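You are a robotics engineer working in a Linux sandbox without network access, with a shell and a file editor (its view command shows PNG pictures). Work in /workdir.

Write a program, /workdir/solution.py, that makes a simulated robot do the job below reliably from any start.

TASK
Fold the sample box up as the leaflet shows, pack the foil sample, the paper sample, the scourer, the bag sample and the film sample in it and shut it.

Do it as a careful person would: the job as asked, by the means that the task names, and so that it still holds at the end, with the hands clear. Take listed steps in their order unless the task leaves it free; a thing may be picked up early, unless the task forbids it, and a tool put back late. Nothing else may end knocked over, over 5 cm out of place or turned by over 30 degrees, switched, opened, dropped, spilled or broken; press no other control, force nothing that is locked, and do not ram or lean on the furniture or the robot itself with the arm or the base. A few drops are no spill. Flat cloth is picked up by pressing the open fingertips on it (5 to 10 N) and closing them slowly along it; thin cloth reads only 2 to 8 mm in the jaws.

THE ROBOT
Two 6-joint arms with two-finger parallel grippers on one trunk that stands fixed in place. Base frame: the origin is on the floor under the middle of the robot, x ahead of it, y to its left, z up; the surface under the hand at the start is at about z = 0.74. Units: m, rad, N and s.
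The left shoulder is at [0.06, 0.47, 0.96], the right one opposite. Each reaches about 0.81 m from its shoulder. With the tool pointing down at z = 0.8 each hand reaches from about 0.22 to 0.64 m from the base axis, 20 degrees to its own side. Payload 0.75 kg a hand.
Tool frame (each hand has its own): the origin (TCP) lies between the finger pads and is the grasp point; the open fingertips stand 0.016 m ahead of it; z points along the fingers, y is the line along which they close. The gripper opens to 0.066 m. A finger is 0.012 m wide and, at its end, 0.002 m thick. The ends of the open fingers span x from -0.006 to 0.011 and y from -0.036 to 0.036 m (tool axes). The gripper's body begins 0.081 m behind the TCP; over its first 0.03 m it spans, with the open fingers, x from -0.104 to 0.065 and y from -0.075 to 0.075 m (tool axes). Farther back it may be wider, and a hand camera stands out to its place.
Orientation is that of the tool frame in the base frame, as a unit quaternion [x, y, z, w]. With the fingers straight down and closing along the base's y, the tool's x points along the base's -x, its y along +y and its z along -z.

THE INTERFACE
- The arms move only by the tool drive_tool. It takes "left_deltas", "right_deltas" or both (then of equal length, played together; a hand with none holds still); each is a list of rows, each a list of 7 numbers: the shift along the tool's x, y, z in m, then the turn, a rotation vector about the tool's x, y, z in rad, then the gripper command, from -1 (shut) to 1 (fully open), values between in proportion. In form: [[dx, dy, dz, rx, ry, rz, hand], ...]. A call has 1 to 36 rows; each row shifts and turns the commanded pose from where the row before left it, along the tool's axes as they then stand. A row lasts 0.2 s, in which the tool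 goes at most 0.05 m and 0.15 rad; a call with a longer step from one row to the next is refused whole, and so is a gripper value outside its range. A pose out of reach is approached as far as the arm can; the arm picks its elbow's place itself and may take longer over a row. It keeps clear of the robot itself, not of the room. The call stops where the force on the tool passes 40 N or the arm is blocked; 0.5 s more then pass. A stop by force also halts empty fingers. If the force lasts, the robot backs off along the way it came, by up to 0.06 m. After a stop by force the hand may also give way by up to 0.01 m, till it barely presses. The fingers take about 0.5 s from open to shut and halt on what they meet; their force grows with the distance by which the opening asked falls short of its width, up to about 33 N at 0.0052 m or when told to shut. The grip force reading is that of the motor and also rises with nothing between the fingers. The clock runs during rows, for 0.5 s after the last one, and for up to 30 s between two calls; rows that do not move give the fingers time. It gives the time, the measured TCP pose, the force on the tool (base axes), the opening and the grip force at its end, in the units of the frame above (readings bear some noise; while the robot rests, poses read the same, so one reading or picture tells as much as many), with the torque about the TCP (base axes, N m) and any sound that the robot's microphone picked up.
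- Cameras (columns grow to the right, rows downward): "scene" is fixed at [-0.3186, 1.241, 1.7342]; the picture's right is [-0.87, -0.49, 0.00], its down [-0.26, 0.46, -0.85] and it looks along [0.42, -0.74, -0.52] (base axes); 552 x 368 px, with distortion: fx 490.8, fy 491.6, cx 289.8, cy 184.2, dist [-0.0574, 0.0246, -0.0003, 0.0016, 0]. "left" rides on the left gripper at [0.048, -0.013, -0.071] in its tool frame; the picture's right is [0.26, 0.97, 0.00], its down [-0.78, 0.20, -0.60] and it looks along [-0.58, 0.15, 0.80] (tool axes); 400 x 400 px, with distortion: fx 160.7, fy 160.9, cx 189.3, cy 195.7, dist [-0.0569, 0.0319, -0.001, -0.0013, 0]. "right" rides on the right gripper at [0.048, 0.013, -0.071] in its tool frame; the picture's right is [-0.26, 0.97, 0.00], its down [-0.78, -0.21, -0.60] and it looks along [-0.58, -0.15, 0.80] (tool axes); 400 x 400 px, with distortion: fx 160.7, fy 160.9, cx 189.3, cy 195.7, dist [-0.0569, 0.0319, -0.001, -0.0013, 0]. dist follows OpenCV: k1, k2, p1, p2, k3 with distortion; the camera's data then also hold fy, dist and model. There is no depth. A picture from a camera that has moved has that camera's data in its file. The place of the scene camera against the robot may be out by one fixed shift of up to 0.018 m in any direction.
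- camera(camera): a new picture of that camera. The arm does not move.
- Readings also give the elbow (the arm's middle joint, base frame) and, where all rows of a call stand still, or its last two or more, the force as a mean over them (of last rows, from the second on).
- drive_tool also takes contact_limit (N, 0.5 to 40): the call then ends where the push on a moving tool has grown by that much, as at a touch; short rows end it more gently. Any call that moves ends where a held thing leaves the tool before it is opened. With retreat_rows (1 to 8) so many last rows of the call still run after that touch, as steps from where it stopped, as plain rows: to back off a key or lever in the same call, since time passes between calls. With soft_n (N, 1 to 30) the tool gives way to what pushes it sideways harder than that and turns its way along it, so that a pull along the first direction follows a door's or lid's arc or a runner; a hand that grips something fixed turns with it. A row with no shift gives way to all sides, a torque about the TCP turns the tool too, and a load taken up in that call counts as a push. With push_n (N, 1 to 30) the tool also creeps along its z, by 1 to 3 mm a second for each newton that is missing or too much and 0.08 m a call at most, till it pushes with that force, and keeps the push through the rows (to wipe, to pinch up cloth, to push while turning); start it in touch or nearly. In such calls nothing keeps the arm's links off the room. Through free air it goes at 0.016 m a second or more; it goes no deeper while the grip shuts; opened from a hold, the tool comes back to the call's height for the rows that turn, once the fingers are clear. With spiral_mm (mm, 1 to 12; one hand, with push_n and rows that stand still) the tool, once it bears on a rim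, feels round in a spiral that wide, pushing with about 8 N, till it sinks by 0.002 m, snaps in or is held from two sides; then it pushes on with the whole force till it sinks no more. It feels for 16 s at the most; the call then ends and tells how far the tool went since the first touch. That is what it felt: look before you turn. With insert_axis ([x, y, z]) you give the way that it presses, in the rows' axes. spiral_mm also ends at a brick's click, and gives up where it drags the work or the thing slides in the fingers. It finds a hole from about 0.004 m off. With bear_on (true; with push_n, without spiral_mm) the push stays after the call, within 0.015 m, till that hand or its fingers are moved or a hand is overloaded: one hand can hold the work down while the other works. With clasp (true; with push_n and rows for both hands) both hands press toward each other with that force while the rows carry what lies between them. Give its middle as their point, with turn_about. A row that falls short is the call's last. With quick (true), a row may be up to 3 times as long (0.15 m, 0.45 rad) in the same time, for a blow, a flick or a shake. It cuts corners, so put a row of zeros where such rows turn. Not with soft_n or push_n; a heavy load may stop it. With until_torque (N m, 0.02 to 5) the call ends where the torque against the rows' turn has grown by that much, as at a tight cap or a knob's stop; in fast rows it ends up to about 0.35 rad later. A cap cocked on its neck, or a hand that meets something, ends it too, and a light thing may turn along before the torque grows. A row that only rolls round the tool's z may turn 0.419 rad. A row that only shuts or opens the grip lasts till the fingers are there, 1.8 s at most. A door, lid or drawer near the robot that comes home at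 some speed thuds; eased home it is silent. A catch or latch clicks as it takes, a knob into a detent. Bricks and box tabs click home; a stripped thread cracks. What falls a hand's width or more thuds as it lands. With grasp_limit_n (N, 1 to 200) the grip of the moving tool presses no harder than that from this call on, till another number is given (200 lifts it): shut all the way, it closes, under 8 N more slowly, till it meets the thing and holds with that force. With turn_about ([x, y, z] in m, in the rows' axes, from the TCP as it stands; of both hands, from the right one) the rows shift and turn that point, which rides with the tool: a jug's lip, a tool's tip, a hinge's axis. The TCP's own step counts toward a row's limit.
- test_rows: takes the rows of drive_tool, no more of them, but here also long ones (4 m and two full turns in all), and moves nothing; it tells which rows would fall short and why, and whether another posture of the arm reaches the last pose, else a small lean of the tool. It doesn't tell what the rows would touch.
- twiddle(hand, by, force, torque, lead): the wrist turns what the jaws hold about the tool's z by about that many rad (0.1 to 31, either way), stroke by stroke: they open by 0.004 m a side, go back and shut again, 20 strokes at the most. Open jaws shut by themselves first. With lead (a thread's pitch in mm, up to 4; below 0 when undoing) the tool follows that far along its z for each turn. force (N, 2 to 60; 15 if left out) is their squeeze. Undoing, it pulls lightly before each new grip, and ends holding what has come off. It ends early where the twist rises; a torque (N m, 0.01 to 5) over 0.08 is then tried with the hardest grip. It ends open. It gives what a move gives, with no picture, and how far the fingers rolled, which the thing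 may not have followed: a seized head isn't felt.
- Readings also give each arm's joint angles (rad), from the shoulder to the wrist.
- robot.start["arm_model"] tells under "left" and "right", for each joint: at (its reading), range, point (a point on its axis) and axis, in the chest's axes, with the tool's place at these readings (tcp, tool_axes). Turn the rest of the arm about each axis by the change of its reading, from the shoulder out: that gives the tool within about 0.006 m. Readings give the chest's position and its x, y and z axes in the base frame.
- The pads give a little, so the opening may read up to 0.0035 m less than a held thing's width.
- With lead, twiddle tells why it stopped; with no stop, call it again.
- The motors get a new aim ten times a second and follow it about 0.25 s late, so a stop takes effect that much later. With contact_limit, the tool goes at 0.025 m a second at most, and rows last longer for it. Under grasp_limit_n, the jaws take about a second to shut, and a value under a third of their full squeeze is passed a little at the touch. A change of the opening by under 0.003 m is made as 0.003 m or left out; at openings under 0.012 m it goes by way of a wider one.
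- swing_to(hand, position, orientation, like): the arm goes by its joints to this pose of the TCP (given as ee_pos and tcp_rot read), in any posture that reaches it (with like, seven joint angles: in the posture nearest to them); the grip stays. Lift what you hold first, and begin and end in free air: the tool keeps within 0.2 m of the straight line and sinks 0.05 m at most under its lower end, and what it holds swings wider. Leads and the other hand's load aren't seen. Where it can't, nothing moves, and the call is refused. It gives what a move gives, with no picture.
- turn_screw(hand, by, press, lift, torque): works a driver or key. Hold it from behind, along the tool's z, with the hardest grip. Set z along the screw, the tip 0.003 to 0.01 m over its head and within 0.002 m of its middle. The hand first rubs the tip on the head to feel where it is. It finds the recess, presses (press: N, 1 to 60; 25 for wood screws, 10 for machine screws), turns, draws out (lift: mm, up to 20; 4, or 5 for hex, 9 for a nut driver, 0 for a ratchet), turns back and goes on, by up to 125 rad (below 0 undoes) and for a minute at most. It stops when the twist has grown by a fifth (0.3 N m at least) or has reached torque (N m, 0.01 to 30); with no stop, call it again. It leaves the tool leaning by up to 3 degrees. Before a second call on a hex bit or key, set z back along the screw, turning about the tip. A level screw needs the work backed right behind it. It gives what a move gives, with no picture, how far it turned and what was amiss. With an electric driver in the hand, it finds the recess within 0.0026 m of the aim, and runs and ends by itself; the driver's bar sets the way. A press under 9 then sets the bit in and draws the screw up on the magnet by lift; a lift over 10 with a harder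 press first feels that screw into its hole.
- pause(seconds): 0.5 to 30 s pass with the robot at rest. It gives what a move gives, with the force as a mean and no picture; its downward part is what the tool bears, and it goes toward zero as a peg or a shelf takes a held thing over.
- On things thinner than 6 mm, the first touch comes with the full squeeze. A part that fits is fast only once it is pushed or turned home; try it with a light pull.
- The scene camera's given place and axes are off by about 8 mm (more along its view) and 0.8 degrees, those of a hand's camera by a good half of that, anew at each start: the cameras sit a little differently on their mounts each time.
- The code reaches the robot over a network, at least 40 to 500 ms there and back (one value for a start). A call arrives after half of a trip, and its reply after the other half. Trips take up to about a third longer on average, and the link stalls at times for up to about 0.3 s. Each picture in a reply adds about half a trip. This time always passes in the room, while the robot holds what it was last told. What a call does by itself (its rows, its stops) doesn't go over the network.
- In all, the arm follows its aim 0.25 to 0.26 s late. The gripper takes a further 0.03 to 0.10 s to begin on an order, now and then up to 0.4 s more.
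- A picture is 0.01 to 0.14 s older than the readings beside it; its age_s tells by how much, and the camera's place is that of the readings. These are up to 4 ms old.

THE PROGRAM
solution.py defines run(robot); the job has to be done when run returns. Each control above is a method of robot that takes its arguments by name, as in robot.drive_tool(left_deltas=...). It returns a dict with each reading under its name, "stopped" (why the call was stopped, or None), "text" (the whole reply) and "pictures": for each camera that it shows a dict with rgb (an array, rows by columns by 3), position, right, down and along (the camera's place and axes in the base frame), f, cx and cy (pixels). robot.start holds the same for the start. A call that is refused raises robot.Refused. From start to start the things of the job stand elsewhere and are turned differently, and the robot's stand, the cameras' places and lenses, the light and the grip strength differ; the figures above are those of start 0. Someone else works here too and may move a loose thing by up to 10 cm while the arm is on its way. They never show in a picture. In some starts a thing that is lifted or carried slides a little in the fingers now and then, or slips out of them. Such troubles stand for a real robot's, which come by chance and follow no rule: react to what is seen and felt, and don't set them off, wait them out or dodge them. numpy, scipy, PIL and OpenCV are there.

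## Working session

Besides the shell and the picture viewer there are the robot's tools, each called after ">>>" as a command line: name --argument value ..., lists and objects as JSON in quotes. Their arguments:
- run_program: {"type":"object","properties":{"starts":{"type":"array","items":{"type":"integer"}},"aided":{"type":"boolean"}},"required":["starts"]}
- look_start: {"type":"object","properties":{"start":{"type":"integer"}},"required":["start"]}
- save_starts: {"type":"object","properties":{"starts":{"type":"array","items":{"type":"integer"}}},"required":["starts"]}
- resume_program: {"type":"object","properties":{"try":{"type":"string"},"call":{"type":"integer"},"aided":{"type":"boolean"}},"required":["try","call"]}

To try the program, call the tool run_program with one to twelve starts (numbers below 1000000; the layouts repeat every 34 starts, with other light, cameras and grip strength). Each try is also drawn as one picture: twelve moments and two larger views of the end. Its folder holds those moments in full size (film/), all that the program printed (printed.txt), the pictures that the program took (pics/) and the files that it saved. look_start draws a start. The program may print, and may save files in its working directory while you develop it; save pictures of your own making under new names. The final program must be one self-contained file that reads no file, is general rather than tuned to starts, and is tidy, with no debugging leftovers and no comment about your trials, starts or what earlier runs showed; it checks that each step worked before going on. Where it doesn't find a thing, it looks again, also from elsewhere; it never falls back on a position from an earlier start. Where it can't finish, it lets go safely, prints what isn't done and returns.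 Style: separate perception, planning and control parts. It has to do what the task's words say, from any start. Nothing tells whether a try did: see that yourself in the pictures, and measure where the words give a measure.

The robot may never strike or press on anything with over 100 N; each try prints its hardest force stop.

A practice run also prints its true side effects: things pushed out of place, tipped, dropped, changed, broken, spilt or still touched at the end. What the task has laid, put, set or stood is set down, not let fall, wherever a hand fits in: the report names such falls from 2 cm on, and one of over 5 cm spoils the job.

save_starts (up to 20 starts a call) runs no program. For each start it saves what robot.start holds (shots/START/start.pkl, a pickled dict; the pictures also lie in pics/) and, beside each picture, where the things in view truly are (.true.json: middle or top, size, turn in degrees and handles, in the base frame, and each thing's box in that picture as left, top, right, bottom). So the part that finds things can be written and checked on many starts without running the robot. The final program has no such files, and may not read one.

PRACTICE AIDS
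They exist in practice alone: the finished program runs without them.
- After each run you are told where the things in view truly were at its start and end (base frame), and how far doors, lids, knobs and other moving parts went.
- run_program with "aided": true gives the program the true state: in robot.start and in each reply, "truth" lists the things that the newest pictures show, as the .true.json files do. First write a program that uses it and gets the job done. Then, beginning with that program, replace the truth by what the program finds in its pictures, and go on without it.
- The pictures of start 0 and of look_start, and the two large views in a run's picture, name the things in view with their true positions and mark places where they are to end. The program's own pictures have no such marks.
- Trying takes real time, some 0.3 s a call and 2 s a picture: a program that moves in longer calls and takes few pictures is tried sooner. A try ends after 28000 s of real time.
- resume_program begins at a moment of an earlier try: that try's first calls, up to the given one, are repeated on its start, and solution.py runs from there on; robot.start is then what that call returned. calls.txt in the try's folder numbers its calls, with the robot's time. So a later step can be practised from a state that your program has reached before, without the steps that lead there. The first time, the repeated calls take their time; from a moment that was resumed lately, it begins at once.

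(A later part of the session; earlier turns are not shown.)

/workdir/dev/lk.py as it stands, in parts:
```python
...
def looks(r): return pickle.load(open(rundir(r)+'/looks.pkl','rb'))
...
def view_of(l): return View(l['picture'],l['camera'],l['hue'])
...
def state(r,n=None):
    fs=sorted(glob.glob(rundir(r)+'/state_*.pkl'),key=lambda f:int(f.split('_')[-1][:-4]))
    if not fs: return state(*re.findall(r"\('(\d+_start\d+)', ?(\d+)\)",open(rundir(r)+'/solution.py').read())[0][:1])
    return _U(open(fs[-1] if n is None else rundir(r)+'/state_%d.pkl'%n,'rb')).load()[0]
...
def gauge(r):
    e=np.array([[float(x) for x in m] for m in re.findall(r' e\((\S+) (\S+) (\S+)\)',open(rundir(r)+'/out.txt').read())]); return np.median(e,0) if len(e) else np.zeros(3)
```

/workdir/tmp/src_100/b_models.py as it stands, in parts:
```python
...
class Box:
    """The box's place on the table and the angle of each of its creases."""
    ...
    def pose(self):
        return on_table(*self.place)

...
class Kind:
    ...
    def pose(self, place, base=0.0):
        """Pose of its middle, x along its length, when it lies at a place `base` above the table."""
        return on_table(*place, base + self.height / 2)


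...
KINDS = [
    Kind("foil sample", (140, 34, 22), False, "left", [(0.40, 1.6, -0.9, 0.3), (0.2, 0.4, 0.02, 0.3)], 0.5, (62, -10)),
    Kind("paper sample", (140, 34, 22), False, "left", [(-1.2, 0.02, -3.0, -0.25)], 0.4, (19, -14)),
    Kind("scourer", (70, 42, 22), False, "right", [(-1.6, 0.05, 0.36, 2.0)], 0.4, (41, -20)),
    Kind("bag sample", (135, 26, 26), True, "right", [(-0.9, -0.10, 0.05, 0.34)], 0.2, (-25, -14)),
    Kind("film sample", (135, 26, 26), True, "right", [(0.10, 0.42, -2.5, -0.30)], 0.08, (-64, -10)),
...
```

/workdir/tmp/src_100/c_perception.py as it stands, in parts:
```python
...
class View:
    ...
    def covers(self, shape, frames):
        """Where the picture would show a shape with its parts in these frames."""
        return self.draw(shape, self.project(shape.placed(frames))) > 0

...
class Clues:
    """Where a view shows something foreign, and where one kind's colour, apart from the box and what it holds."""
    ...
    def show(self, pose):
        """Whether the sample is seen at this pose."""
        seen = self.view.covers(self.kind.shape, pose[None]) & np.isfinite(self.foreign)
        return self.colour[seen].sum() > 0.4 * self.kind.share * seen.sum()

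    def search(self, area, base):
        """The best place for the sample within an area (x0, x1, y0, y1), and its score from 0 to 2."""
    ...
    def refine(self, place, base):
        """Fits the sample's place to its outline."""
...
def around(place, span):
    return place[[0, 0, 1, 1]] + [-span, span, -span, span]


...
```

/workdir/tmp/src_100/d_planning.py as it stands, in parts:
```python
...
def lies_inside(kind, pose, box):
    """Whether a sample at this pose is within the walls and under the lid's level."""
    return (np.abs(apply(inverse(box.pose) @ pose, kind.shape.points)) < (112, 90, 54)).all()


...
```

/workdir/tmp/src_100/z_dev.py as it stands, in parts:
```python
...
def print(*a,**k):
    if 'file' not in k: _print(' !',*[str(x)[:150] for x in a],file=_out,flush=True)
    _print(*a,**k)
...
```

```bash
cd /workdir && cat > tmp/d241.py <<'E'
exec(open('/workdir/dev/lk.py').read())
L=[l for l in looks('104_start241') if l['n']>=636]
for l in L:
    t=l['truth'].get('bag sample')
    print(l['n'],l['hand'],np.round(l['tool'][:3,3]),np.round(l['tool'][:3,2],2),'known',np.round(l['lying']['bag sample'],1),'true',np.round(np.array(t['centre'])*1000),round(t['yaw']),t['n'])
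ims=[l['picture']['rgb'] for l in L[1:9]]
Image.fromarray(np.vstack([np.hstack(ims[:4]),np.hstack(ims[4:8])])).save('tmp/m0.png')
E
python3 tmp/d241.py; cat src/c_perception.py | sed -n '170,310p'
```

```text
636 right [433.   8. 932.] [ 0.01  0.5  -0.87] known [ 286.1 -479.1  166.6] true [ 275. -479.  753.] -17 636
638 right [ 306. -485.  916.] [-0.2   0.04 -0.98] known [ 286.1 -479.1  166.6] true [ 275. -479.  753.] -17 638
640 right [ 288. -475.  801.] [-0.2   0.06 -0.98] known [ 284.  -476.   162.9] true [ 275. -479.  753.] -17 640
642 right [ 448. -327. 1006.] [-0.02 -0.09 -1.  ] known [ 284.  -476.   162.9] true [ 275. -479.  753.] -17 642
644 right [ 452. -416.  998.] [-0.03 -0.26 -0.96] known [ 284.  -476.   162.9] true [ 275. -479.  753.] -17 644
646 right [ 450. -467.  982.] [-0.01 -0.57 -0.82] known [ 284.  -476.   162.9] true [ 275. -479.  753.] -17 646
648 right [ 301. -481.  915.] [-0.2   0.06 -0.98] known [ 282.6 -476.5  163.9] true [ 275. -479.  753.] -17 648
650 right [ 448. -326. 1007.] [-0.02 -0.09 -1.  ] known [ 282.6 -476.5  163.9] true [ 275. -479.  753.] -17 650
652 right [ 451. -416.  997.] [-0.04 -0.26 -0.96] known [ 282.6 -476.5  163.9] true [ 275. -479.  753.] -17 652
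654 right [ 450. -467.  983.] [-0.01 -0.57 -0.82] known [ 282.6 -476.5  163.9] true [ 275. -479.  753.] -17 654
656 right [ 320. -487.  915.] [-0.2   0.04 -0.98] known [ 300.4 -482.   167.1] true [ 275. -479.  753.] -17 656
658 right [ 286. -476.  803.] [-0.19  0.06 -0.98] known [ 284.  -476.1  162.8] true [ 275. -479.  753.] -17 658
660 right [ 448. -327. 1006.] [-0.02 -0.09 -1.  ] known [ 284.  -476.1  162.8] true [ 275. -479.  753.] -17 660
662 right [ 451. -416.  997.] [-0.03 -0.26 -0.96] known [ 284.  -476.1  162.8] true [ 275. -479.  753.] -17 662
664 right [ 450. -467.  983.] [-0.01 -0.57 -0.82] known [ 284.  -476.1  162.8] true [ 275. -479.  753.] -17 664
666 right [ 316. -487.  915.] [-0.2   0.04 -0.98] known [ 295.6 -481.5  166.7] true [ 275. -479.  753.] -17 666
668 right [ 287. -476.  806.] [-0.19  0.06 -0.98] known [ 284.2 -476.3  162.5] true [ 275. -479.  753.] -17 668
670 right [ 448. -327. 1006.] [-0.02 -0.09 -1.  ] known [ 284.2 -476.3  162.5] true [ 275. -479.  753.] -17 670
672 right [ 451. -417.  997.] [-0.03 -0.26 -0.96] known [ 284.2 -476.3  162.5] true [ 275. -479.  753.] -17 672
674 right [ 450. -467.  983.] [-0.01 -0.57 -0.82] known [ 284.2 -476.3  162.5] true [ 275. -479.  753.] -17 674
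676 right [ 318. -487.  915.] [-0.2   0.04 -0.98] known [ 299.1 -482.   167.6] true [ 275. -479.  753.] -17 676
678 right [ 287. -476.  805.] [-0.19  0.06 -0.98] known [ 284.3 -476.   162.8] true [ 275. -479.  753.] -17 678
680 right [ 448. -327. 1006.] [-0.01 -0.09 -1.  ] known [ 284.3 -476.   162.8] true [ 275. -479.  753.] -17 680
682 right [ 451. -416.  997.] [-0.04 -0.26 -0.96] known [ 284.3 -476.   162.8] true [ 275. -479.  753.] -17 682
684 right [ 450. -467.  983.] [-0.01 -0.57 -0.82] known [ 284.3 -476.   162.8] true [ 275. -479.  753.] -17 684
686 right [ 311. -486.  914.] [-0.2   0.05 -0.98] known [ 292.1 -480.5  166.4] true [ 275. -479.  753.] -17 686
688 right [ 287. -475.  804.] [-0.2   0.06 -0.98] known [ 284.  -476.   162.9] true [ 275. -479.  753.] -17 688
690 right [ 448. -327. 1007.] [-0.02 -0.09 -1.  ] known [ 284.  -476.   162.9] true [ 275. -479.  753.] -17 690
692 right [ 451. -416.  997.] [-0.04 -0.26 -0.96] known [ 284.  -476.   162.9] true [ 275. -479.  753.] -17 692
694 right [ 450. -467.  983.] [-0.01 -0.57 -0.82] known [ 284.  -476.   162.9] true [ 275. -479.  753.] -17 694
696 right [ 316. -485.  914.] [-0.2   0.05 -0.98] known [ 295.7 -481.4  166.3] true [ 275. -479.  753.] -17 696
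698 right [ 287. -476.  806.] [-0.2   0.06 -0.98] known [ 284.1 -476.2  162.9] true [ 275. -479.  753.] -17 698
700 right [ 448. -327. 1007.] [-0.02 -0.09 -1.  ] known [ 284.1 -476.2  162.9] true [ 275. -479.  753.] -17 700
702 right [ 451. -416.  997.] [-0.04 -0.26 -0.96] known [ 284.1 -476.2  162.9] true [ 275. -479.  753.] -17 702
704 right [ 451. -468.  983.] [-0.01 -0.57 -0.82] known [ 284.1 -476.2  162.9] true [ 275. -479.  753.] -17 704
706 right [ 316. -485.  915.] [-0.2   0.05 -0.98] known [ 296.9 -481.9  166.3] true [ 275. -479.  753.] -17 706
708 right [ 288. -476.  804.] [-0.2   0.06 -0.98] known [ 284.1 -476.2  162.7] true [ 275. -479.  753.] -17 708
710 right [ 448. -327. 1007.] [-0.02 -0.09 -1.  ] known [ 284.1 -476.2  162.7] true [ 275. -479.  753.] -17 710
712 right [ 451. -416.  997.] [-0.04 -0.26 -0.96] known [ 284.1 -476.2  162.7] true [ 275. -479.  753.] -17 712
714 right [ 451. -467.  983.] [-0.01 -0.57 -0.82] known [ 284.1 -476.2  162.7] true [ 275. -479.  753.] -17 714

def calibrate(shots, box):
    """Fits the arms' errors and the blank's place to shots of (linkage, joint readings, view, edges).

    Sets the errors, and returns the box and each shot's typical misfit in pixels.
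    """
    arms = list(dict.fromkeys(shot[0] for shot in shots))

    def misfits(values):
        frames, errors = box.changed(values[:3]).frames(), dict(zip(arms, values[3:].reshape(-1, 18)))
        return [view.misfit(box.shape, frames, edges, arm.camera_pose(q, errors[arm])) for arm, q, view, edges in shots]

    values = np.concatenate([box.place] + [arm.errors for arm in arms])
    prior = np.r_[box.place, np.zeros(18 * len(arms))]
    spread = np.r_[200, 200, 50, np.tile(Linkage.ERROR_SPREAD, len(arms))]
    for scale in (8, 2, 0.7):
        values = robust_fit(lambda v: np.concatenate(misfits(v)), values, prior, spread, scale)
    for arm, errors in zip(arms, values[3:].reshape(-1, 18)):
        arm.errors = errors
    return box.changed(values[:3]), [np.percentile(np.abs(misfit), 75) for misfit in misfits(values)]


def track_box(views, box, loose):
    """Refits the box's place and the creases in `loose`, each of which is sought within its range of angles."""
    votes = [np.nan_to_num(2 * view.card - 1) for view in views]

    def cover(box):
        return sum(vote[view.covers(box.shape, box.frames())].sum() for view, vote in zip(views, votes))

    def varied(values):
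        return box.changed(values[:3], dict(zip(loose, values[3:])))

    for name, (low, high) in loose.items():
        expected = box.angles[name]
        box = max((box.changed(angles={name: angle}) for angle in np.arange(low, high + 1, 4)),
                  key=lambda trial: cover(trial) - abs(trial.angles[name] - expected))
    values = prior = np.r_[box.place, [box.angles[name] for name in loose]]
    for reach in (10, 7, 5, 3, 3):
        found = [find_edges(view.card, view.outline(box.shape, varied(values).frames()), reach) for view in views]

        def misfits(values):
            frames = varied(values).frames()
            return np.concatenate([view.misfit(box.shape, frames, edges) for view, edges in zip(views, found)])

        values = robust_fit(misfits, values, prior, [8, 8, 3] + [8] * len(loose), max(0.6, reach / 4))
    return varied(values)


def angle_by_contrast(views, box, name, low, high):
    """The angle of a panel that stands in front of other card, where its edges show as changes of brightness."""
    chosen = box.shape.pieces[list(PANELS).index(name)]

    def contrast(view, frames):
        pixels, ahead = (view.project(box.shape.placed(frames, chosen, along)) for along in (0.0, 1.0))
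        lengths = np.linalg.norm(ahead - pixels, axis=1)
        normals = (ahead - pixels)[:, ::-1] * [1, -1] / (lengths[:, None] + 1e-9)
        change = sample_at(view.shade, pixels + 1.5 * normals) - sample_at(view.shade, pixels - 1.5 * normals)
        return np.nansum(np.sqrt(lengths) * np.minimum(np.abs(change), 0.3))

    def score(angle):
        frames = box.changed(angles={name: angle}).frames()
        return sum(contrast(view, frames) for view in views)

    return max(range(low, high + 1), key=score)


class Clues:
    """Where a view shows something foreign, and where one kind's colour, apart from the box and what it holds."""

    def __init__(self, view, kind, box, packed):
        self.view, self.kind = view, kind
        known = view.covers(box.shape, box.frames()) & (view.card > 0.5)
        self.colour = view.coloured(kind) * ~known
        for other, pose in packed.items():
            known |= view.covers(other.shape, (box.pose @ pose)[None]) & (self.colour == 0)
        self.foreign = np.where(known, 0, view.other)

    def show(self, pose):
        """Whether the sample is seen at this pose."""
        seen = self.view.covers(self.kind.shape, pose[None]) & np.isfinite(self.foreign)
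        return self.colour[seen].sum() > 0.4 * self.kind.share * seen.sum()

    def search(self, area, base):
        """The best place for the sample within an area (x0, x1, y0, y1), and its score from 0 to 2."""
        kind, cell, rim = self.kind, 4, 100
        xs, ys = np.arange(area[0] - rim, area[1] + rim, cell), np.arange(area[2] - rim, area[3] + rim, cell)
        grid = np.stack(np.meshgrid(xs, ys, TABLE + base + 0.6 * kind.height, indexing="ij"), -1)[:, :, 0]
        pixels = self.view.project(grid)
        foreign, colour = (np.nan_to_num(sample_at(image, pixels)) for image in (self.foreign, self.colour))
        offsets, inside = np.moveaxis(np.mgrid[-96:97:cell, -96:97:cell], 0, -1), np.s_[rim // cell:-rim // cell]
        best = (-1.0, None)
        for yaw in range(0, 180, 6):
            beyond = (np.abs(offsets @ rot("z", yaw)[:2, :2]) - kind.size[:2] / 2).max(2)
            body, ring = (mask / mask.sum() for mask in (beyond < 0, (beyond > 6) & (beyond < 20)))
            score = cv2.filter2D(foreign, -1, body - ring) + np.minimum(cv2.filter2D(colour, -1, body) / kind.share, 1)
            i, j = np.unravel_index(score[inside, inside].argmax(), score[inside, inside].shape)
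            if score[inside, inside][i, j] > best[0]:
                best = (float(score[inside, inside][i, j]), np.array([xs[inside][i], ys[inside][j], yaw], float))
        return best

    def refine(self, place, base):
        """Fits the sample's place to its outline."""
        def frames(place):
            return self.kind.pose(place, base)[None]

        shape, prior = self.kind.shape, place
        for reach in (12, 8, 5, 4):
            edges = find_edges(self.foreign, self.view.outline(shape, frames(place)), reach)
            if len(edges.chosen) >= 8:
                place = robust_fit(lambda v: self.view.misfit(shape, frames(v), edges), place, prior,
                                   [8, 8, 6], reach / 4)
        return place


def around(place, span):
    return place[[0, 0, 1, 1]] + [-span, span, -span, span]


def find_sample(clues, area, base=0.0):
    """The place (x, y, yaw) of a sample within an area, from the view that shows it best; None if none does."""
    (score, place), best = max(((one.search(area, base), one) for one in clues), key=lambda hit: hit[0][0])
    return best.refine(place, base) if score > 1.3 else None


def shows_bare_table(views, points):
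    """Whether each of these points is seen as bare table in one of the views."""
    return np.any([sample_at(view.bare, view.project(points)) > 0.5 for view in views], 0).all()


def find_wall(views):
    """The line (x, y, yaw) along which the bare table ends at the wall on the robot's right."""
    def score(place):
        strips = [apply(on_table(*place), [(x, y, 0) for x in range(-200, 301, 10)]) for y in (6, 18, -6, -18)]
        return sum(np.nansum([1, 1, -1, -1] @ sample_at(view.bare, view.project(np.array(strips)))) for view in views)

    return max(((450, y, yaw) for y in range(-540, -840, -6) for yaw in range(-12, 13, 2)), key=score)

Traceback (most recent call last):
  File "/workdir/tmp/d241.py", line 7, in <module>
    Image.fromarray(np.vstack([np.hstack(ims[:4]),np.hstack(ims[4:8])])).save('tmp/m0.png')
    ^^^^^
NameError: name 'Image' is not defined
```

View /workdir/tmp/m0.png

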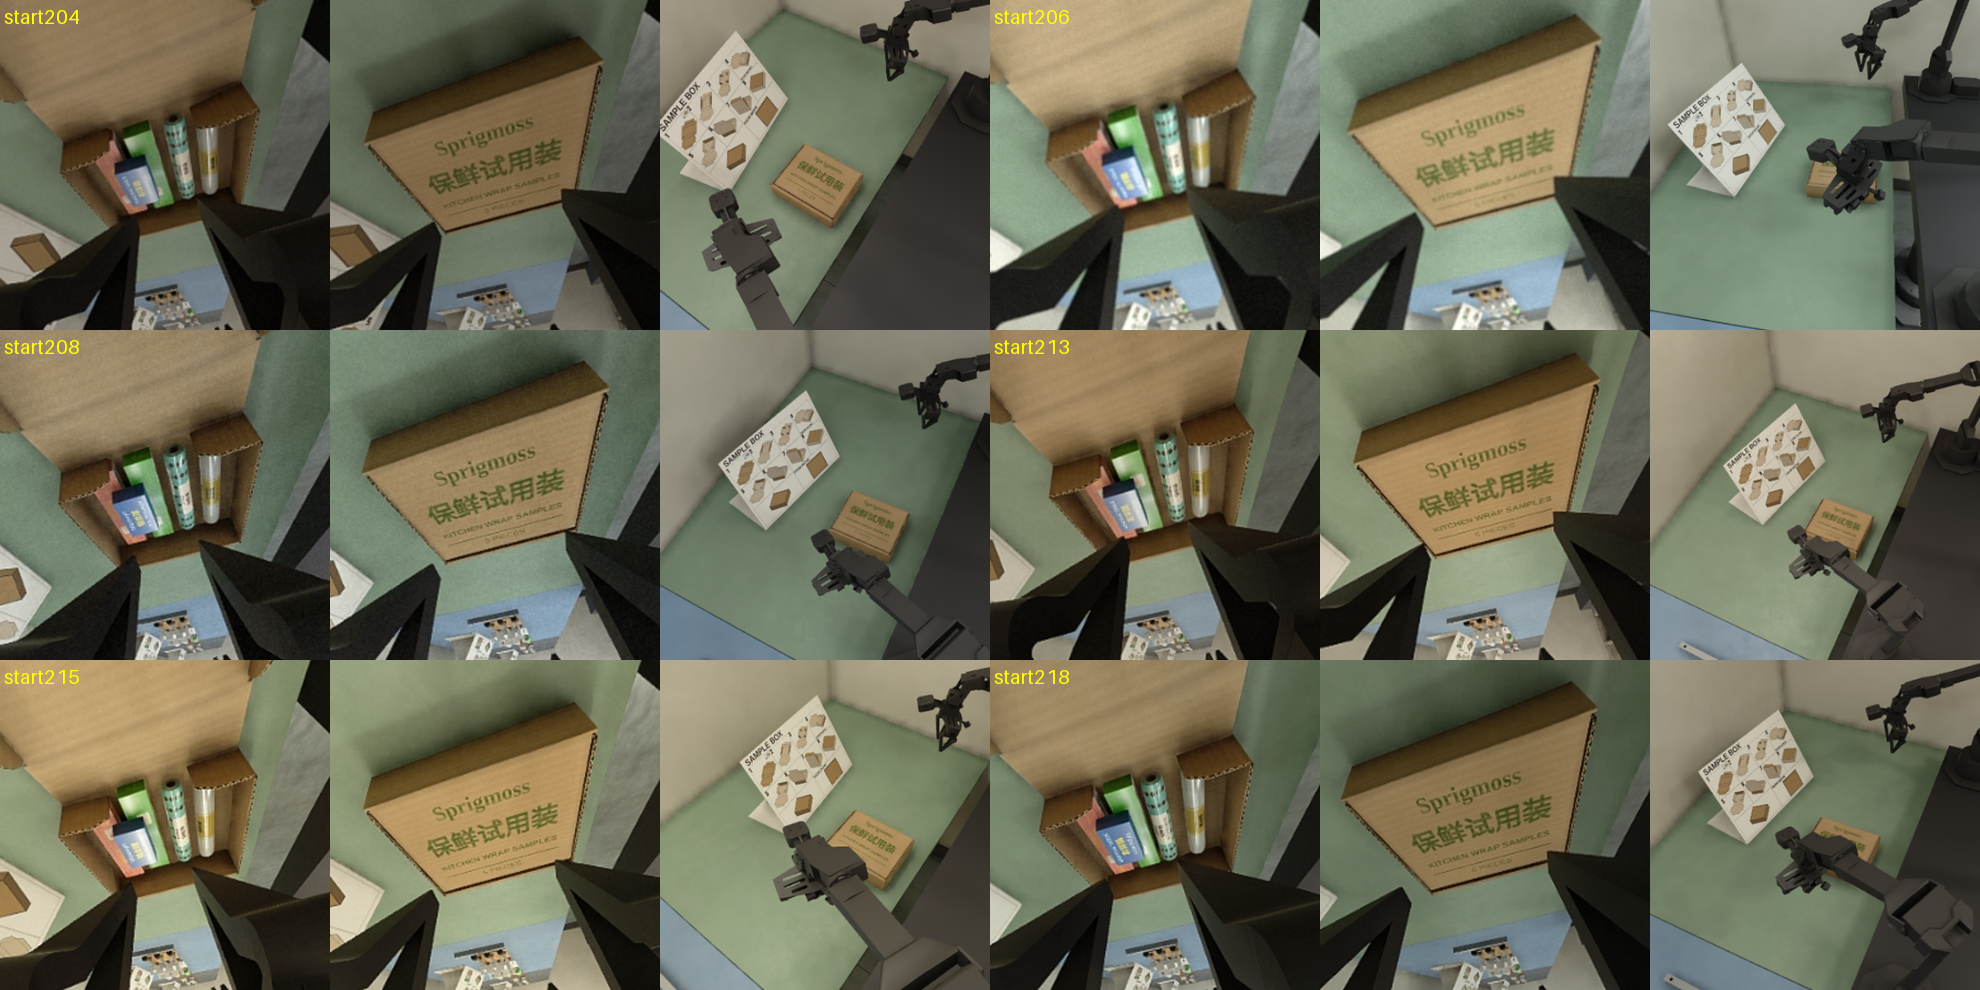

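```bash
cd /workdir && cat > tmp/d241.py <<'E'
exec(open('/workdir/dev/lk.py').read())
from PIL import Image
job=state('104_start241',636)
L=[l for l in looks('104_start241') if l['n'] in (638,640,648,658)]
kind=[k for k in KINDS if k.name=='bag sample'][0]
rows=[]
for l in L:
    v=view_of(l); c=Clues(v,kind,job.box,job.packed); known=l['lying']['bag sample']
    s,p=c.search(around(known,120),0)
    seen=v.covers(kind.shape,kind.pose(np.array([284,-476,163.]))[None])&np.isfinite(c.foreign)
    print(l['n'],round(s,2),p,c.refine(p,0).round(1),c.show(kind.pose(known)),'col',c.colour[seen].mean().round(2),'for',c.foreign[seen].mean().round(2),kind.share)
    g=lambda a:np.repeat((np.nan_to_num(a,nan=.4)*255).astype(np.uint8)[:,:,None],3,2)
    rows.append(np.vstack([l['picture']['rgb'],g(c.foreign),g(c.colour.astype(float))]))
Image.fromarray(np.hstack(rows)).save('tmp/m0.png')
E
python3 tmp/d241.py; sed -n '1,112p' src/c_perception.py; grep -n "Kind" -A12 src/b_models.py | sed -n 1,50p
```

```text
638 1.37 [ 286.09 -475.09  162.  ] [ 284.  -476.   162.9] True col 0.17 for 0.62 0.2
640 1.16 [ 288.02 -475.96  162.  ] [ 285.  -475.4  163.3] True col 0.18 for 0.64 0.2
648 1.28 [ 286.61 -476.51  162.  ] [ 284.3 -475.8  163. ] True col 0.16 for 0.63 0.2
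658 1.14 [ 287.98 -476.11  162.  ] [ 284.6 -475.8  163.3] True col 0.19 for 0.64 0.2
# ======================================================================================================
# Perception
# ======================================================================================================

CARD_HUE = np.array([0.27, -0.095])     # log(R/G) and log(B/G) of the card, less those of the table
FINE = 3                                # silhouettes are drawn this much finer than the picture

Edges = namedtuple("Edges", "chosen pixels normals")


def camera_of(picture):
    """Pose of a picture's camera as the robot gives it."""
    left, _, right = np.linalg.svd(np.array([picture["right"], picture["down"], picture["along"]], float).T)
    return frame(left @ right, np.array(picture["position"]) * 1000)


def sample_at(image, pixels):
    """The image's values at these pixels; nan outside it."""
    return map_coordinates(image, [pixels[..., 1], pixels[..., 0]], order=1, cval=np.nan)


class View:
    """A picture, with its colours taken relative to the table's and the pose of its camera."""

    def __init__(self, picture, camera, table_hue=None):
        self.lens = {key: picture[key] for key in ("f", "fy", "cx", "cy", "dist")}
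        self.camera = camera
        logs = np.log(cv2.GaussianBlur(picture["rgb"].astype(np.float32), (0, 0), 0.7) + 6)
        self.light, hue = logs.max(2), logs[..., ::2] - logs[..., 1:2]
        self.table_hue = self.find_table_hue(hue) if table_hue is None else table_hue
        self.hue = hue - self.table_hue.astype(np.float32)
        red, blue = self.hue[..., 0], self.hue[..., 1]
        card_axes = np.array([CARD_HUE, CARD_HUE[::-1] * [-1, 1]]) / (CARD_HUE @ CARD_HUE)
        along, across = np.moveaxis(self.hue @ card_axes.T, -1, 0)
        lit = self.light > 3.9
        # Card in the shade is a deeper brown than card in the light, whereas the robot's dark parts are grey.
        known = (lit & (blue < np.maximum(0.12 - 0.7 * red, -0.02)) & (blue > np.minimum(-0.13 - 1.2 * red, -0.18))
                 & (red > -0.1) & (red < 0.38 - 0.3 * blue) & ((red < 0.12) | (self.light - 2 * blue > 4.55)))
        self.card = np.where(known, np.clip(red / 0.26, 0, 1), np.nan).astype(np.float32)
        self.shade = np.where(known, self.light, np.nan).astype(np.float32)
        strangeness = np.hypot(across, along - np.clip(along, 0, 1.2))
        self.other = np.where(lit, np.clip((strangeness - 0.15) / 0.3, 0, 1), np.nan).astype(np.float32)
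        self.bare = np.where(lit, known & (red < 0.07), np.nan).astype(np.float32)

    def coloured(self, kind):
        """Where the picture has the colour that tells this kind of sample."""
        within = [((self.hue > bounds[::2]) & (self.hue < bounds[1::2])).all(2) for bounds in kind.hues]
        return (np.any(within, 0) & (self.light > 3.9)).astype(np.float32)

    def find_table_hue(self, hue):
        """The hue that is common on the work area together with the card's."""
        grid = np.mgrid[220:600:5, -500:450:5].reshape(2, -1).T
        pixels = self.project(np.c_[grid, np.full(len(grid), TABLE)])
        hues = np.stack([sample_at(hue[..., k], pixels) for k in (0, 1)], 1)[sample_at(self.light, pixels) > 4.1]
        counts = cv2.GaussianBlur(np.histogram2d(*hues.T, 200, [[-1, 1]] * 2)[0], (0, 0), 2)
        pairs = counts * np.roll(counts, -np.round(CARD_HUE * 100).astype(int), (0, 1))
        table = (np.array(np.unravel_index(pairs.argmax(), pairs.shape)) + 0.5) / 100 - 1
        near = hues[np.linalg.norm(hues - table, axis=1) < 0.07]
        return np.median(near, 0) if len(near) else table

    def project(self, points, camera=None):
        """Pixels of base-frame points; points behind the camera fall far outside the picture."""
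        local = apply(inverse(self.camera if camera is None else camera), points)
        flat = local[..., :2] / np.maximum(local[..., 2:], 1.0)
        flat *= 2.5 / np.maximum(np.linalg.norm(flat, axis=-1, keepdims=True), 2.5)
        x, y = flat[..., 0], flat[..., 1]
        k1, k2, p1, p2, k3 = self.lens["dist"]
        r2 = x * x + y * y
        radial = 1 + r2 * (k1 + r2 * (k2 + r2 * k3))
        return np.stack([self.lens["f"] * (x * radial + 2 * p1 * x * y + p2 * (r2 + 2 * x * x)) + self.lens["cx"],
                         self.lens["fy"] * (y * radial + p1 * (r2 + 2 * y * y) + 2 * p2 * x * y) + self.lens["cy"]], -1)

    def draw(self, shape, pixels, fine=1):
        """The silhouette of a shape whose edge points lie at these pixels."""
        mask = np.zeros(np.array(self.light.shape) * fine, np.uint8)
        corners = np.round(((pixels + 0.5) * fine - 0.5) * 16).astype(np.int32)
        for piece in shape.pieces:
            cv2.fillConvexPoly(mask, cv2.convexHull(corners[piece]), 1, shift=4)
        return mask

    def covers(self, shape, frames):
        """Where the picture would show a shape with its parts in these frames."""
        return self.draw(shape, self.project(shape.placed(frames))) > 0

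    def outline(self, shape, frames, camera=None):
        """The shape's edge points that lie on its silhouette, with the outward normals there."""
        pixels = self.project(shape.placed(frames), camera)
        along = self.project(shape.placed(frames, along=1.0), camera) - pixels
        normals = along[:, ::-1] * [1, -1] / (np.linalg.norm(along, axis=1, keepdims=True) + 1e-9)
        mask = self.draw(shape, pixels, FINE)

        def covered(offset):
            spots = (pixels + offset * normals + 0.5) * FINE - 0.5
            return map_coordinates(mask, spots.T[::-1], order=0, cval=1).astype(int)

        sense = covered(-3) - covered(3)
        normals *= sense[:, None]
        chosen = np.flatnonzero(shape.plain & (sense != 0) & (covered(0.7) == 0))
        return Edges(chosen, pixels[chosen], normals[chosen])

    def misfit(self, shape, frames, edges, camera=None):
        """By how many pixels the shape's edge points miss the edges found for them."""
        pixels = self.project(shape.placed(frames, edges.chosen), camera)
        return ((pixels - edges.pixels) * edges.normals).sum(1)


def find_edges(member, outline, reach):
    """Moves an outline's points along their normals to where `member` falls from 1 to 0."""
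    offsets = np.arange(-reach - 3.5, reach + 3.6, 0.5)
    profile = sample_at(member, outline.pixels[:, None] + offsets[:, None] * outline.normals[:, None])
    windows = np.lib.stride_tricks.sliding_window_view(profile, 13, axis=1)
    fall = np.nan_to_num(windows @ np.array([1, 1, 1, 1, 1, 1, 0, -1, -1, -1, -1, -1, -1]) / 6)
189:class Kind:
190-    """One of the things to pack: its size, its hand, its telling colour and its place in the box."""
191-
192-    def __init__(self, name, size, rolled, hand, hues, share, slot):
193-        self.name, self.hand, self.hues, self.share, self.slot = name, hand, hues, share, slot
194-        self.length, self.width, self.height = self.size = np.array(size, float)
195-        section = rectangle(-0.5, 0.5, -0.5, 0.5) if not rolled else polar(np.arange(0, 360, 30)).T / 2
196-        cuts = np.linspace(-0.5, 0.5, 5) * self.length
197-        self.shape = Shape([(0, section * self.size[1:], low, high) for low, high in zip(cuts, cuts[1:])], 4)
198-        self.shape.points = np.roll(self.shape.points, 1, 1)
199-        self.shape.directions = np.roll(self.shape.directions, 1, 1)
200-
201-    def pose(self, place, base=0.0):
--
209:    Kind("foil sample", (140, 34, 22), False, "left", [(0.40, 1.6, -0.9, 0.3), (0.2, 0.4, 0.02, 0.3)], 0.5, (62, -10)),
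210:    Kind("paper sample", (140, 34, 22), False, "left", [(-1.2, 0.02, -3.0, -0.25)], 0.4, (19, -14)),
211:    Kind("scourer", (70, 42, 22), False, "right", [(-1.6, 0.05, 0.36, 2.0)], 0.4, (41, -20)),
212:    Kind("bag sample", (135, 26, 26), True, "right", [(-0.9, -0.10, 0.05, 0.34)], 0.2, (-25, -14)),
213:    Kind("film sample", (135, 26, 26), True, "right", [(0.10, 0.42, -2.5, -0.30)], 0.08, (-64, -10)),
214-]
215-
216-
```

View /workdir/tmp/m0.png

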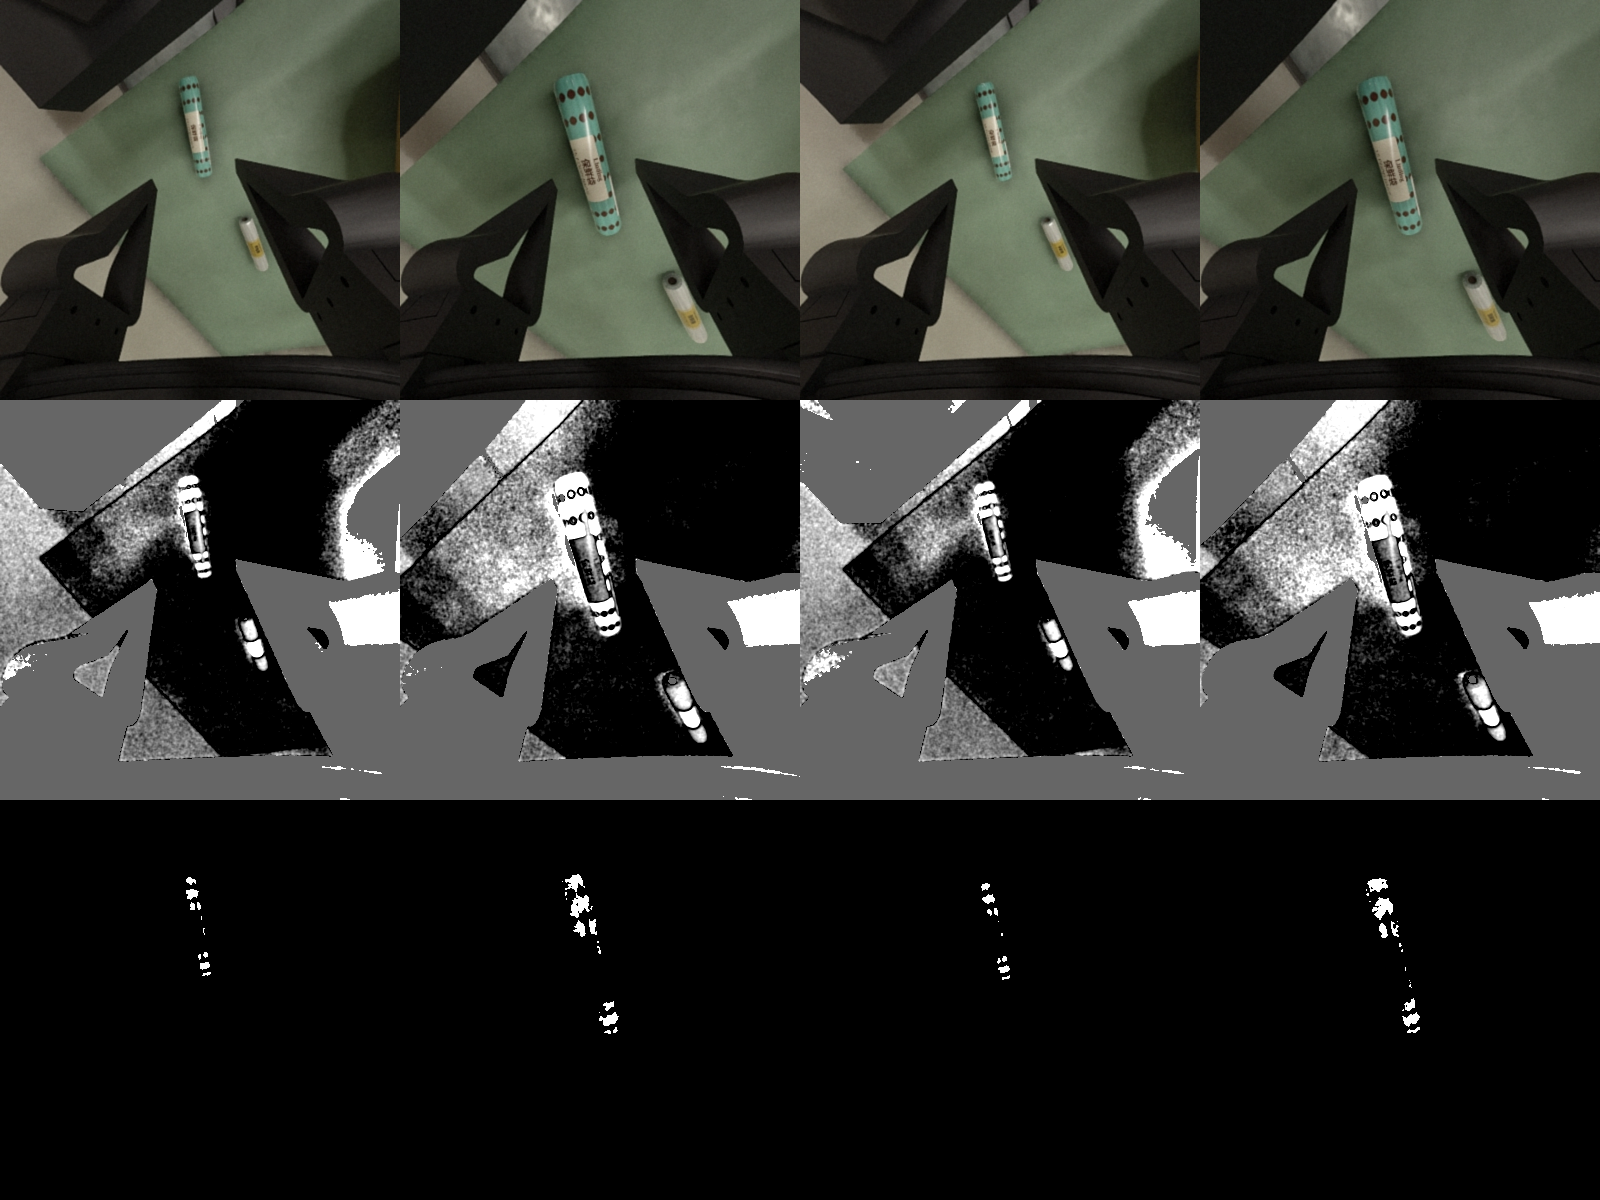

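```bash
cd /workdir && ls -d runs/*/ | wc -l; for d in runs/*/; do if [ -f $d/looks.pkl ]; then echo -n "$(basename $d) "; fi; done | tr ' ' '\n' | tail -75 | tr '\n' ' '; nproc; cat tmp/nip.py; cat tmp/ears.py
```

```text
173
087_start8 088_start8 089_start39 089_start43 089_start48 090_start34 090_start36 090_start39 090_start42 090_start43 091_start39 092_start39 093_start34 093_start37 093_start40 093_start44 093_start47 094_start34 094_start37 094_start40 094_start44 094_start47 094_start55 095_start69 095_start72 095_start75 095_start77 095_start79 095_start80 095_start84 095_start90 095_start94 095_start96 096_start49 096_start51 096_start52 096_start53 096_start54 096_start57 096_start58 096_start59 096_start61 096_start63 096_start75 096_start80 097_start61 098_start61 099_start103 099_start108 099_start112 099_start116 099_start51 099_start57 099_start64 099_start65 099_start66 099_start67 099_start75 099_start80 101_start213 101_start235 104_start239 104_start241 104_start243 104_start245 104_start248 104_start250 104_start251 104_start253 104_start256 104_start257 104_start260 104_start263 2
import pickle,glob,sys,numpy as np,re
rows=[]
for d in sorted(glob.glob('runs/099_*')+glob.glob('runs/101_*')+glob.glob('runs/096_*')+glob.glob('runs/10[4-9]_*')):
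    try: log=pickle.load(open(d+'/log.pkl','rb'))
    except Exception as e: continue
    s=''
    for i,(n,c,k,rep,T) in enumerate(log):
        for h in ('left','right'):
            R=k.get(h+'_deltas')
            if R and k.get('grasp_limit_n')==30 and len(R)>=5 and R[0][6]>-0.5:
                j=next(j for j in range(i,len(log)) if log[j][1]=='camera')+2
                T0=log[i-3][4]; T1=log[min(j,len(log)-1)][4]
                name=max([e for e in T1 if e.endswith(' ear')],key=lambda e:T1[e]['now']-T0[e]['now'])
                nxt=next(j for j in range(i+1,len(log)) if len(log[j][2].get(h+'_deltas',[]))>3)
                s+=' | %s%s g%.1f/%.0f dt%.1f %.0f'%(''.join(w[0] for w in name.split()),'*' if rep['stopped'] else ' ',rep[h+'_finger_gap']*1000,rep[h+'_grasp_force'],log[nxt][3]['time']-log[i-1][3]['time'],T1[name]['now'])
    print(d[5:8],d[14:].ljust(3),s)
import pickle,glob,sys,numpy as np,re
for d in sorted(glob.glob('runs/099_*')+glob.glob('runs/101_*')+glob.glob('runs/096_*')):
    try: log=pickle.load(open(d+'/log.pkl','rb'))
    except Exception as e: continue
    out=open(d+'/out.txt').read()
    st={int(m[1]):int(m[2]) for m in re.finditer(r'^(\d+) #(\d+) t',out,re.M)}
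    def at(n,name):
        e=[l for l in log if l[0]<=n][-1][4].get(name,{}); return e.get('now',np.nan)
    s=''
    if 10 not in st: continue
    n0=st[10]; n1=st.get(11,log[-1][0])
    for name in ('left front ear','right front ear'):
        s+=' | %s @9 %.0f @10 %.0f max %.0f'%(name[0],at(st[9],name),at(n0,name),max(at(n,name) for n in range(n0,n1)))
    F=max(l[3]['left_ft_force'][2] for l in log if n0<l[0]<n1 and 'left_ft_force' in l[3])
    print(d[5:8],d[14:],s,'Fz %.0f'%F,'calls',n1-n0)
```

```bash
cd /workdir && cat dev/lib.py | head -30; cat > tmp/scores.py <<'E'
exec(open('/workdir/dev/lk.py').read())
import sys
out=[]
for d in sorted(glob.glob('runs/104_*')+glob.glob('runs/099_*')+glob.glob('runs/096_*')+glob.glob('runs/101_*')):
    r=d[5:]
    try: L=looks(r); off=gauge(r)
    except Exception as e: print(r,e); continue
    for l in L:
        if 'group' in l or not (l['step'].startswith('pack the') or l['step'].startswith('clear') or l['step'].startswith('find the samples')): continue
        v=view_of(l); box=Box(l['box'][0],l['box'][1])
        for kind in KINDS:
            if kind.hand!=l['hand'] or kind.name not in l['truth']: continue
            if l['step'].startswith('pack') and kind.name not in l['step']: continue
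            t=l['truth'][kind.name]
            tp=np.array([t['centre'][0]*1000,t['centre'][1]*1000,t['yaw']])+off
            if t['n']!=l['n'] or t['centre'][2]>0.757 or lies_inside(kind,kind.pose(tp),box): continue
            out.append(dict(run=r,n=l['n'],kind=kind.name,tp=tp,l={k:l[k] for k in ('picture','camera','hue','tool','box','step')}))
print(len(out)); pickle.dump(out,open('tmp/spots.pkl','wb'))
E
time python3 tmp/scores.py; ls -la tmp/spots.pkl
```

```text
import glob,json,pickle,sys,time,os
exec(''.join(open(f).read() for f in sorted(glob.glob('/workdir/src/[a-f]_*.py'))))
np.set_printoptions(precision=2,suppress=True,linewidth=200)
def load(f):
    c=json.load(open(f[:-4]+'.json')); c['rgb']=cv2.imread(f)[:,:,::-1].copy(); return c
def truth0(st):
    T={}
    for c in ('scene','left','right'):
        for t in json.load(open(f'/workdir/shots/{st%34}/pics/000_{c}.true.json'))['things']: T[t['name']]=t
    return T
def true_place(T):
    b=T['sample box']; return np.array([b['centre'][0]*1000,b['centre'][1]*1000,wrap(b['yaw']+180)])
def mount0(h):
    s=1 if h=='left' else -1
    return camera_of(dict(right=[.2563*s,.9666,0],down=[-.7763,.2052*s,-.596],along=[-.576,.1528*s,.803],position=[.0477,-.0126*s,-.0712]))
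def overlay(rgb,pts,k=2,col=(255,0,0)):
    im=cv2.resize(rgb,None,fx=k,fy=k,interpolation=cv2.INTER_CUBIC) if rgb.shape[0]<=400 and k>1 else rgb.copy()
    for p in pts: cv2.circle(im,(int((p[0]+.5)*k),int((p[1]+.5)*k)),1,col,-1)
    return im
def sheet(ims,cols,size=None,out='/workdir/tmp/a.png'):
    ims=[cv2.resize(i,(size,size*i.shape[0]//i.shape[1]),interpolation=cv2.INTER_AREA) if size else i for i in ims]
    H=max(i.shape[0] for i in ims); W=max(i.shape[1] for i in ims); ims=[np.pad(i,((0,H-i.shape[0]),(0,W-i.shape[1]),(0,0))) for i in ims]
    ims+=[0*ims[0]]*(-len(ims)%cols); cv2.imwrite(out,np.vstack([np.hstack(ims[i:i+cols]) for i in range(0,len(ims),cols)])[:,:,::-1])
1510
-rw-r--r-- 1 agent agent 409868480 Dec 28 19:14 tmp/spots.pkl
real	0m18.369s
user	0m15.008s
sys	0m2.785s
```

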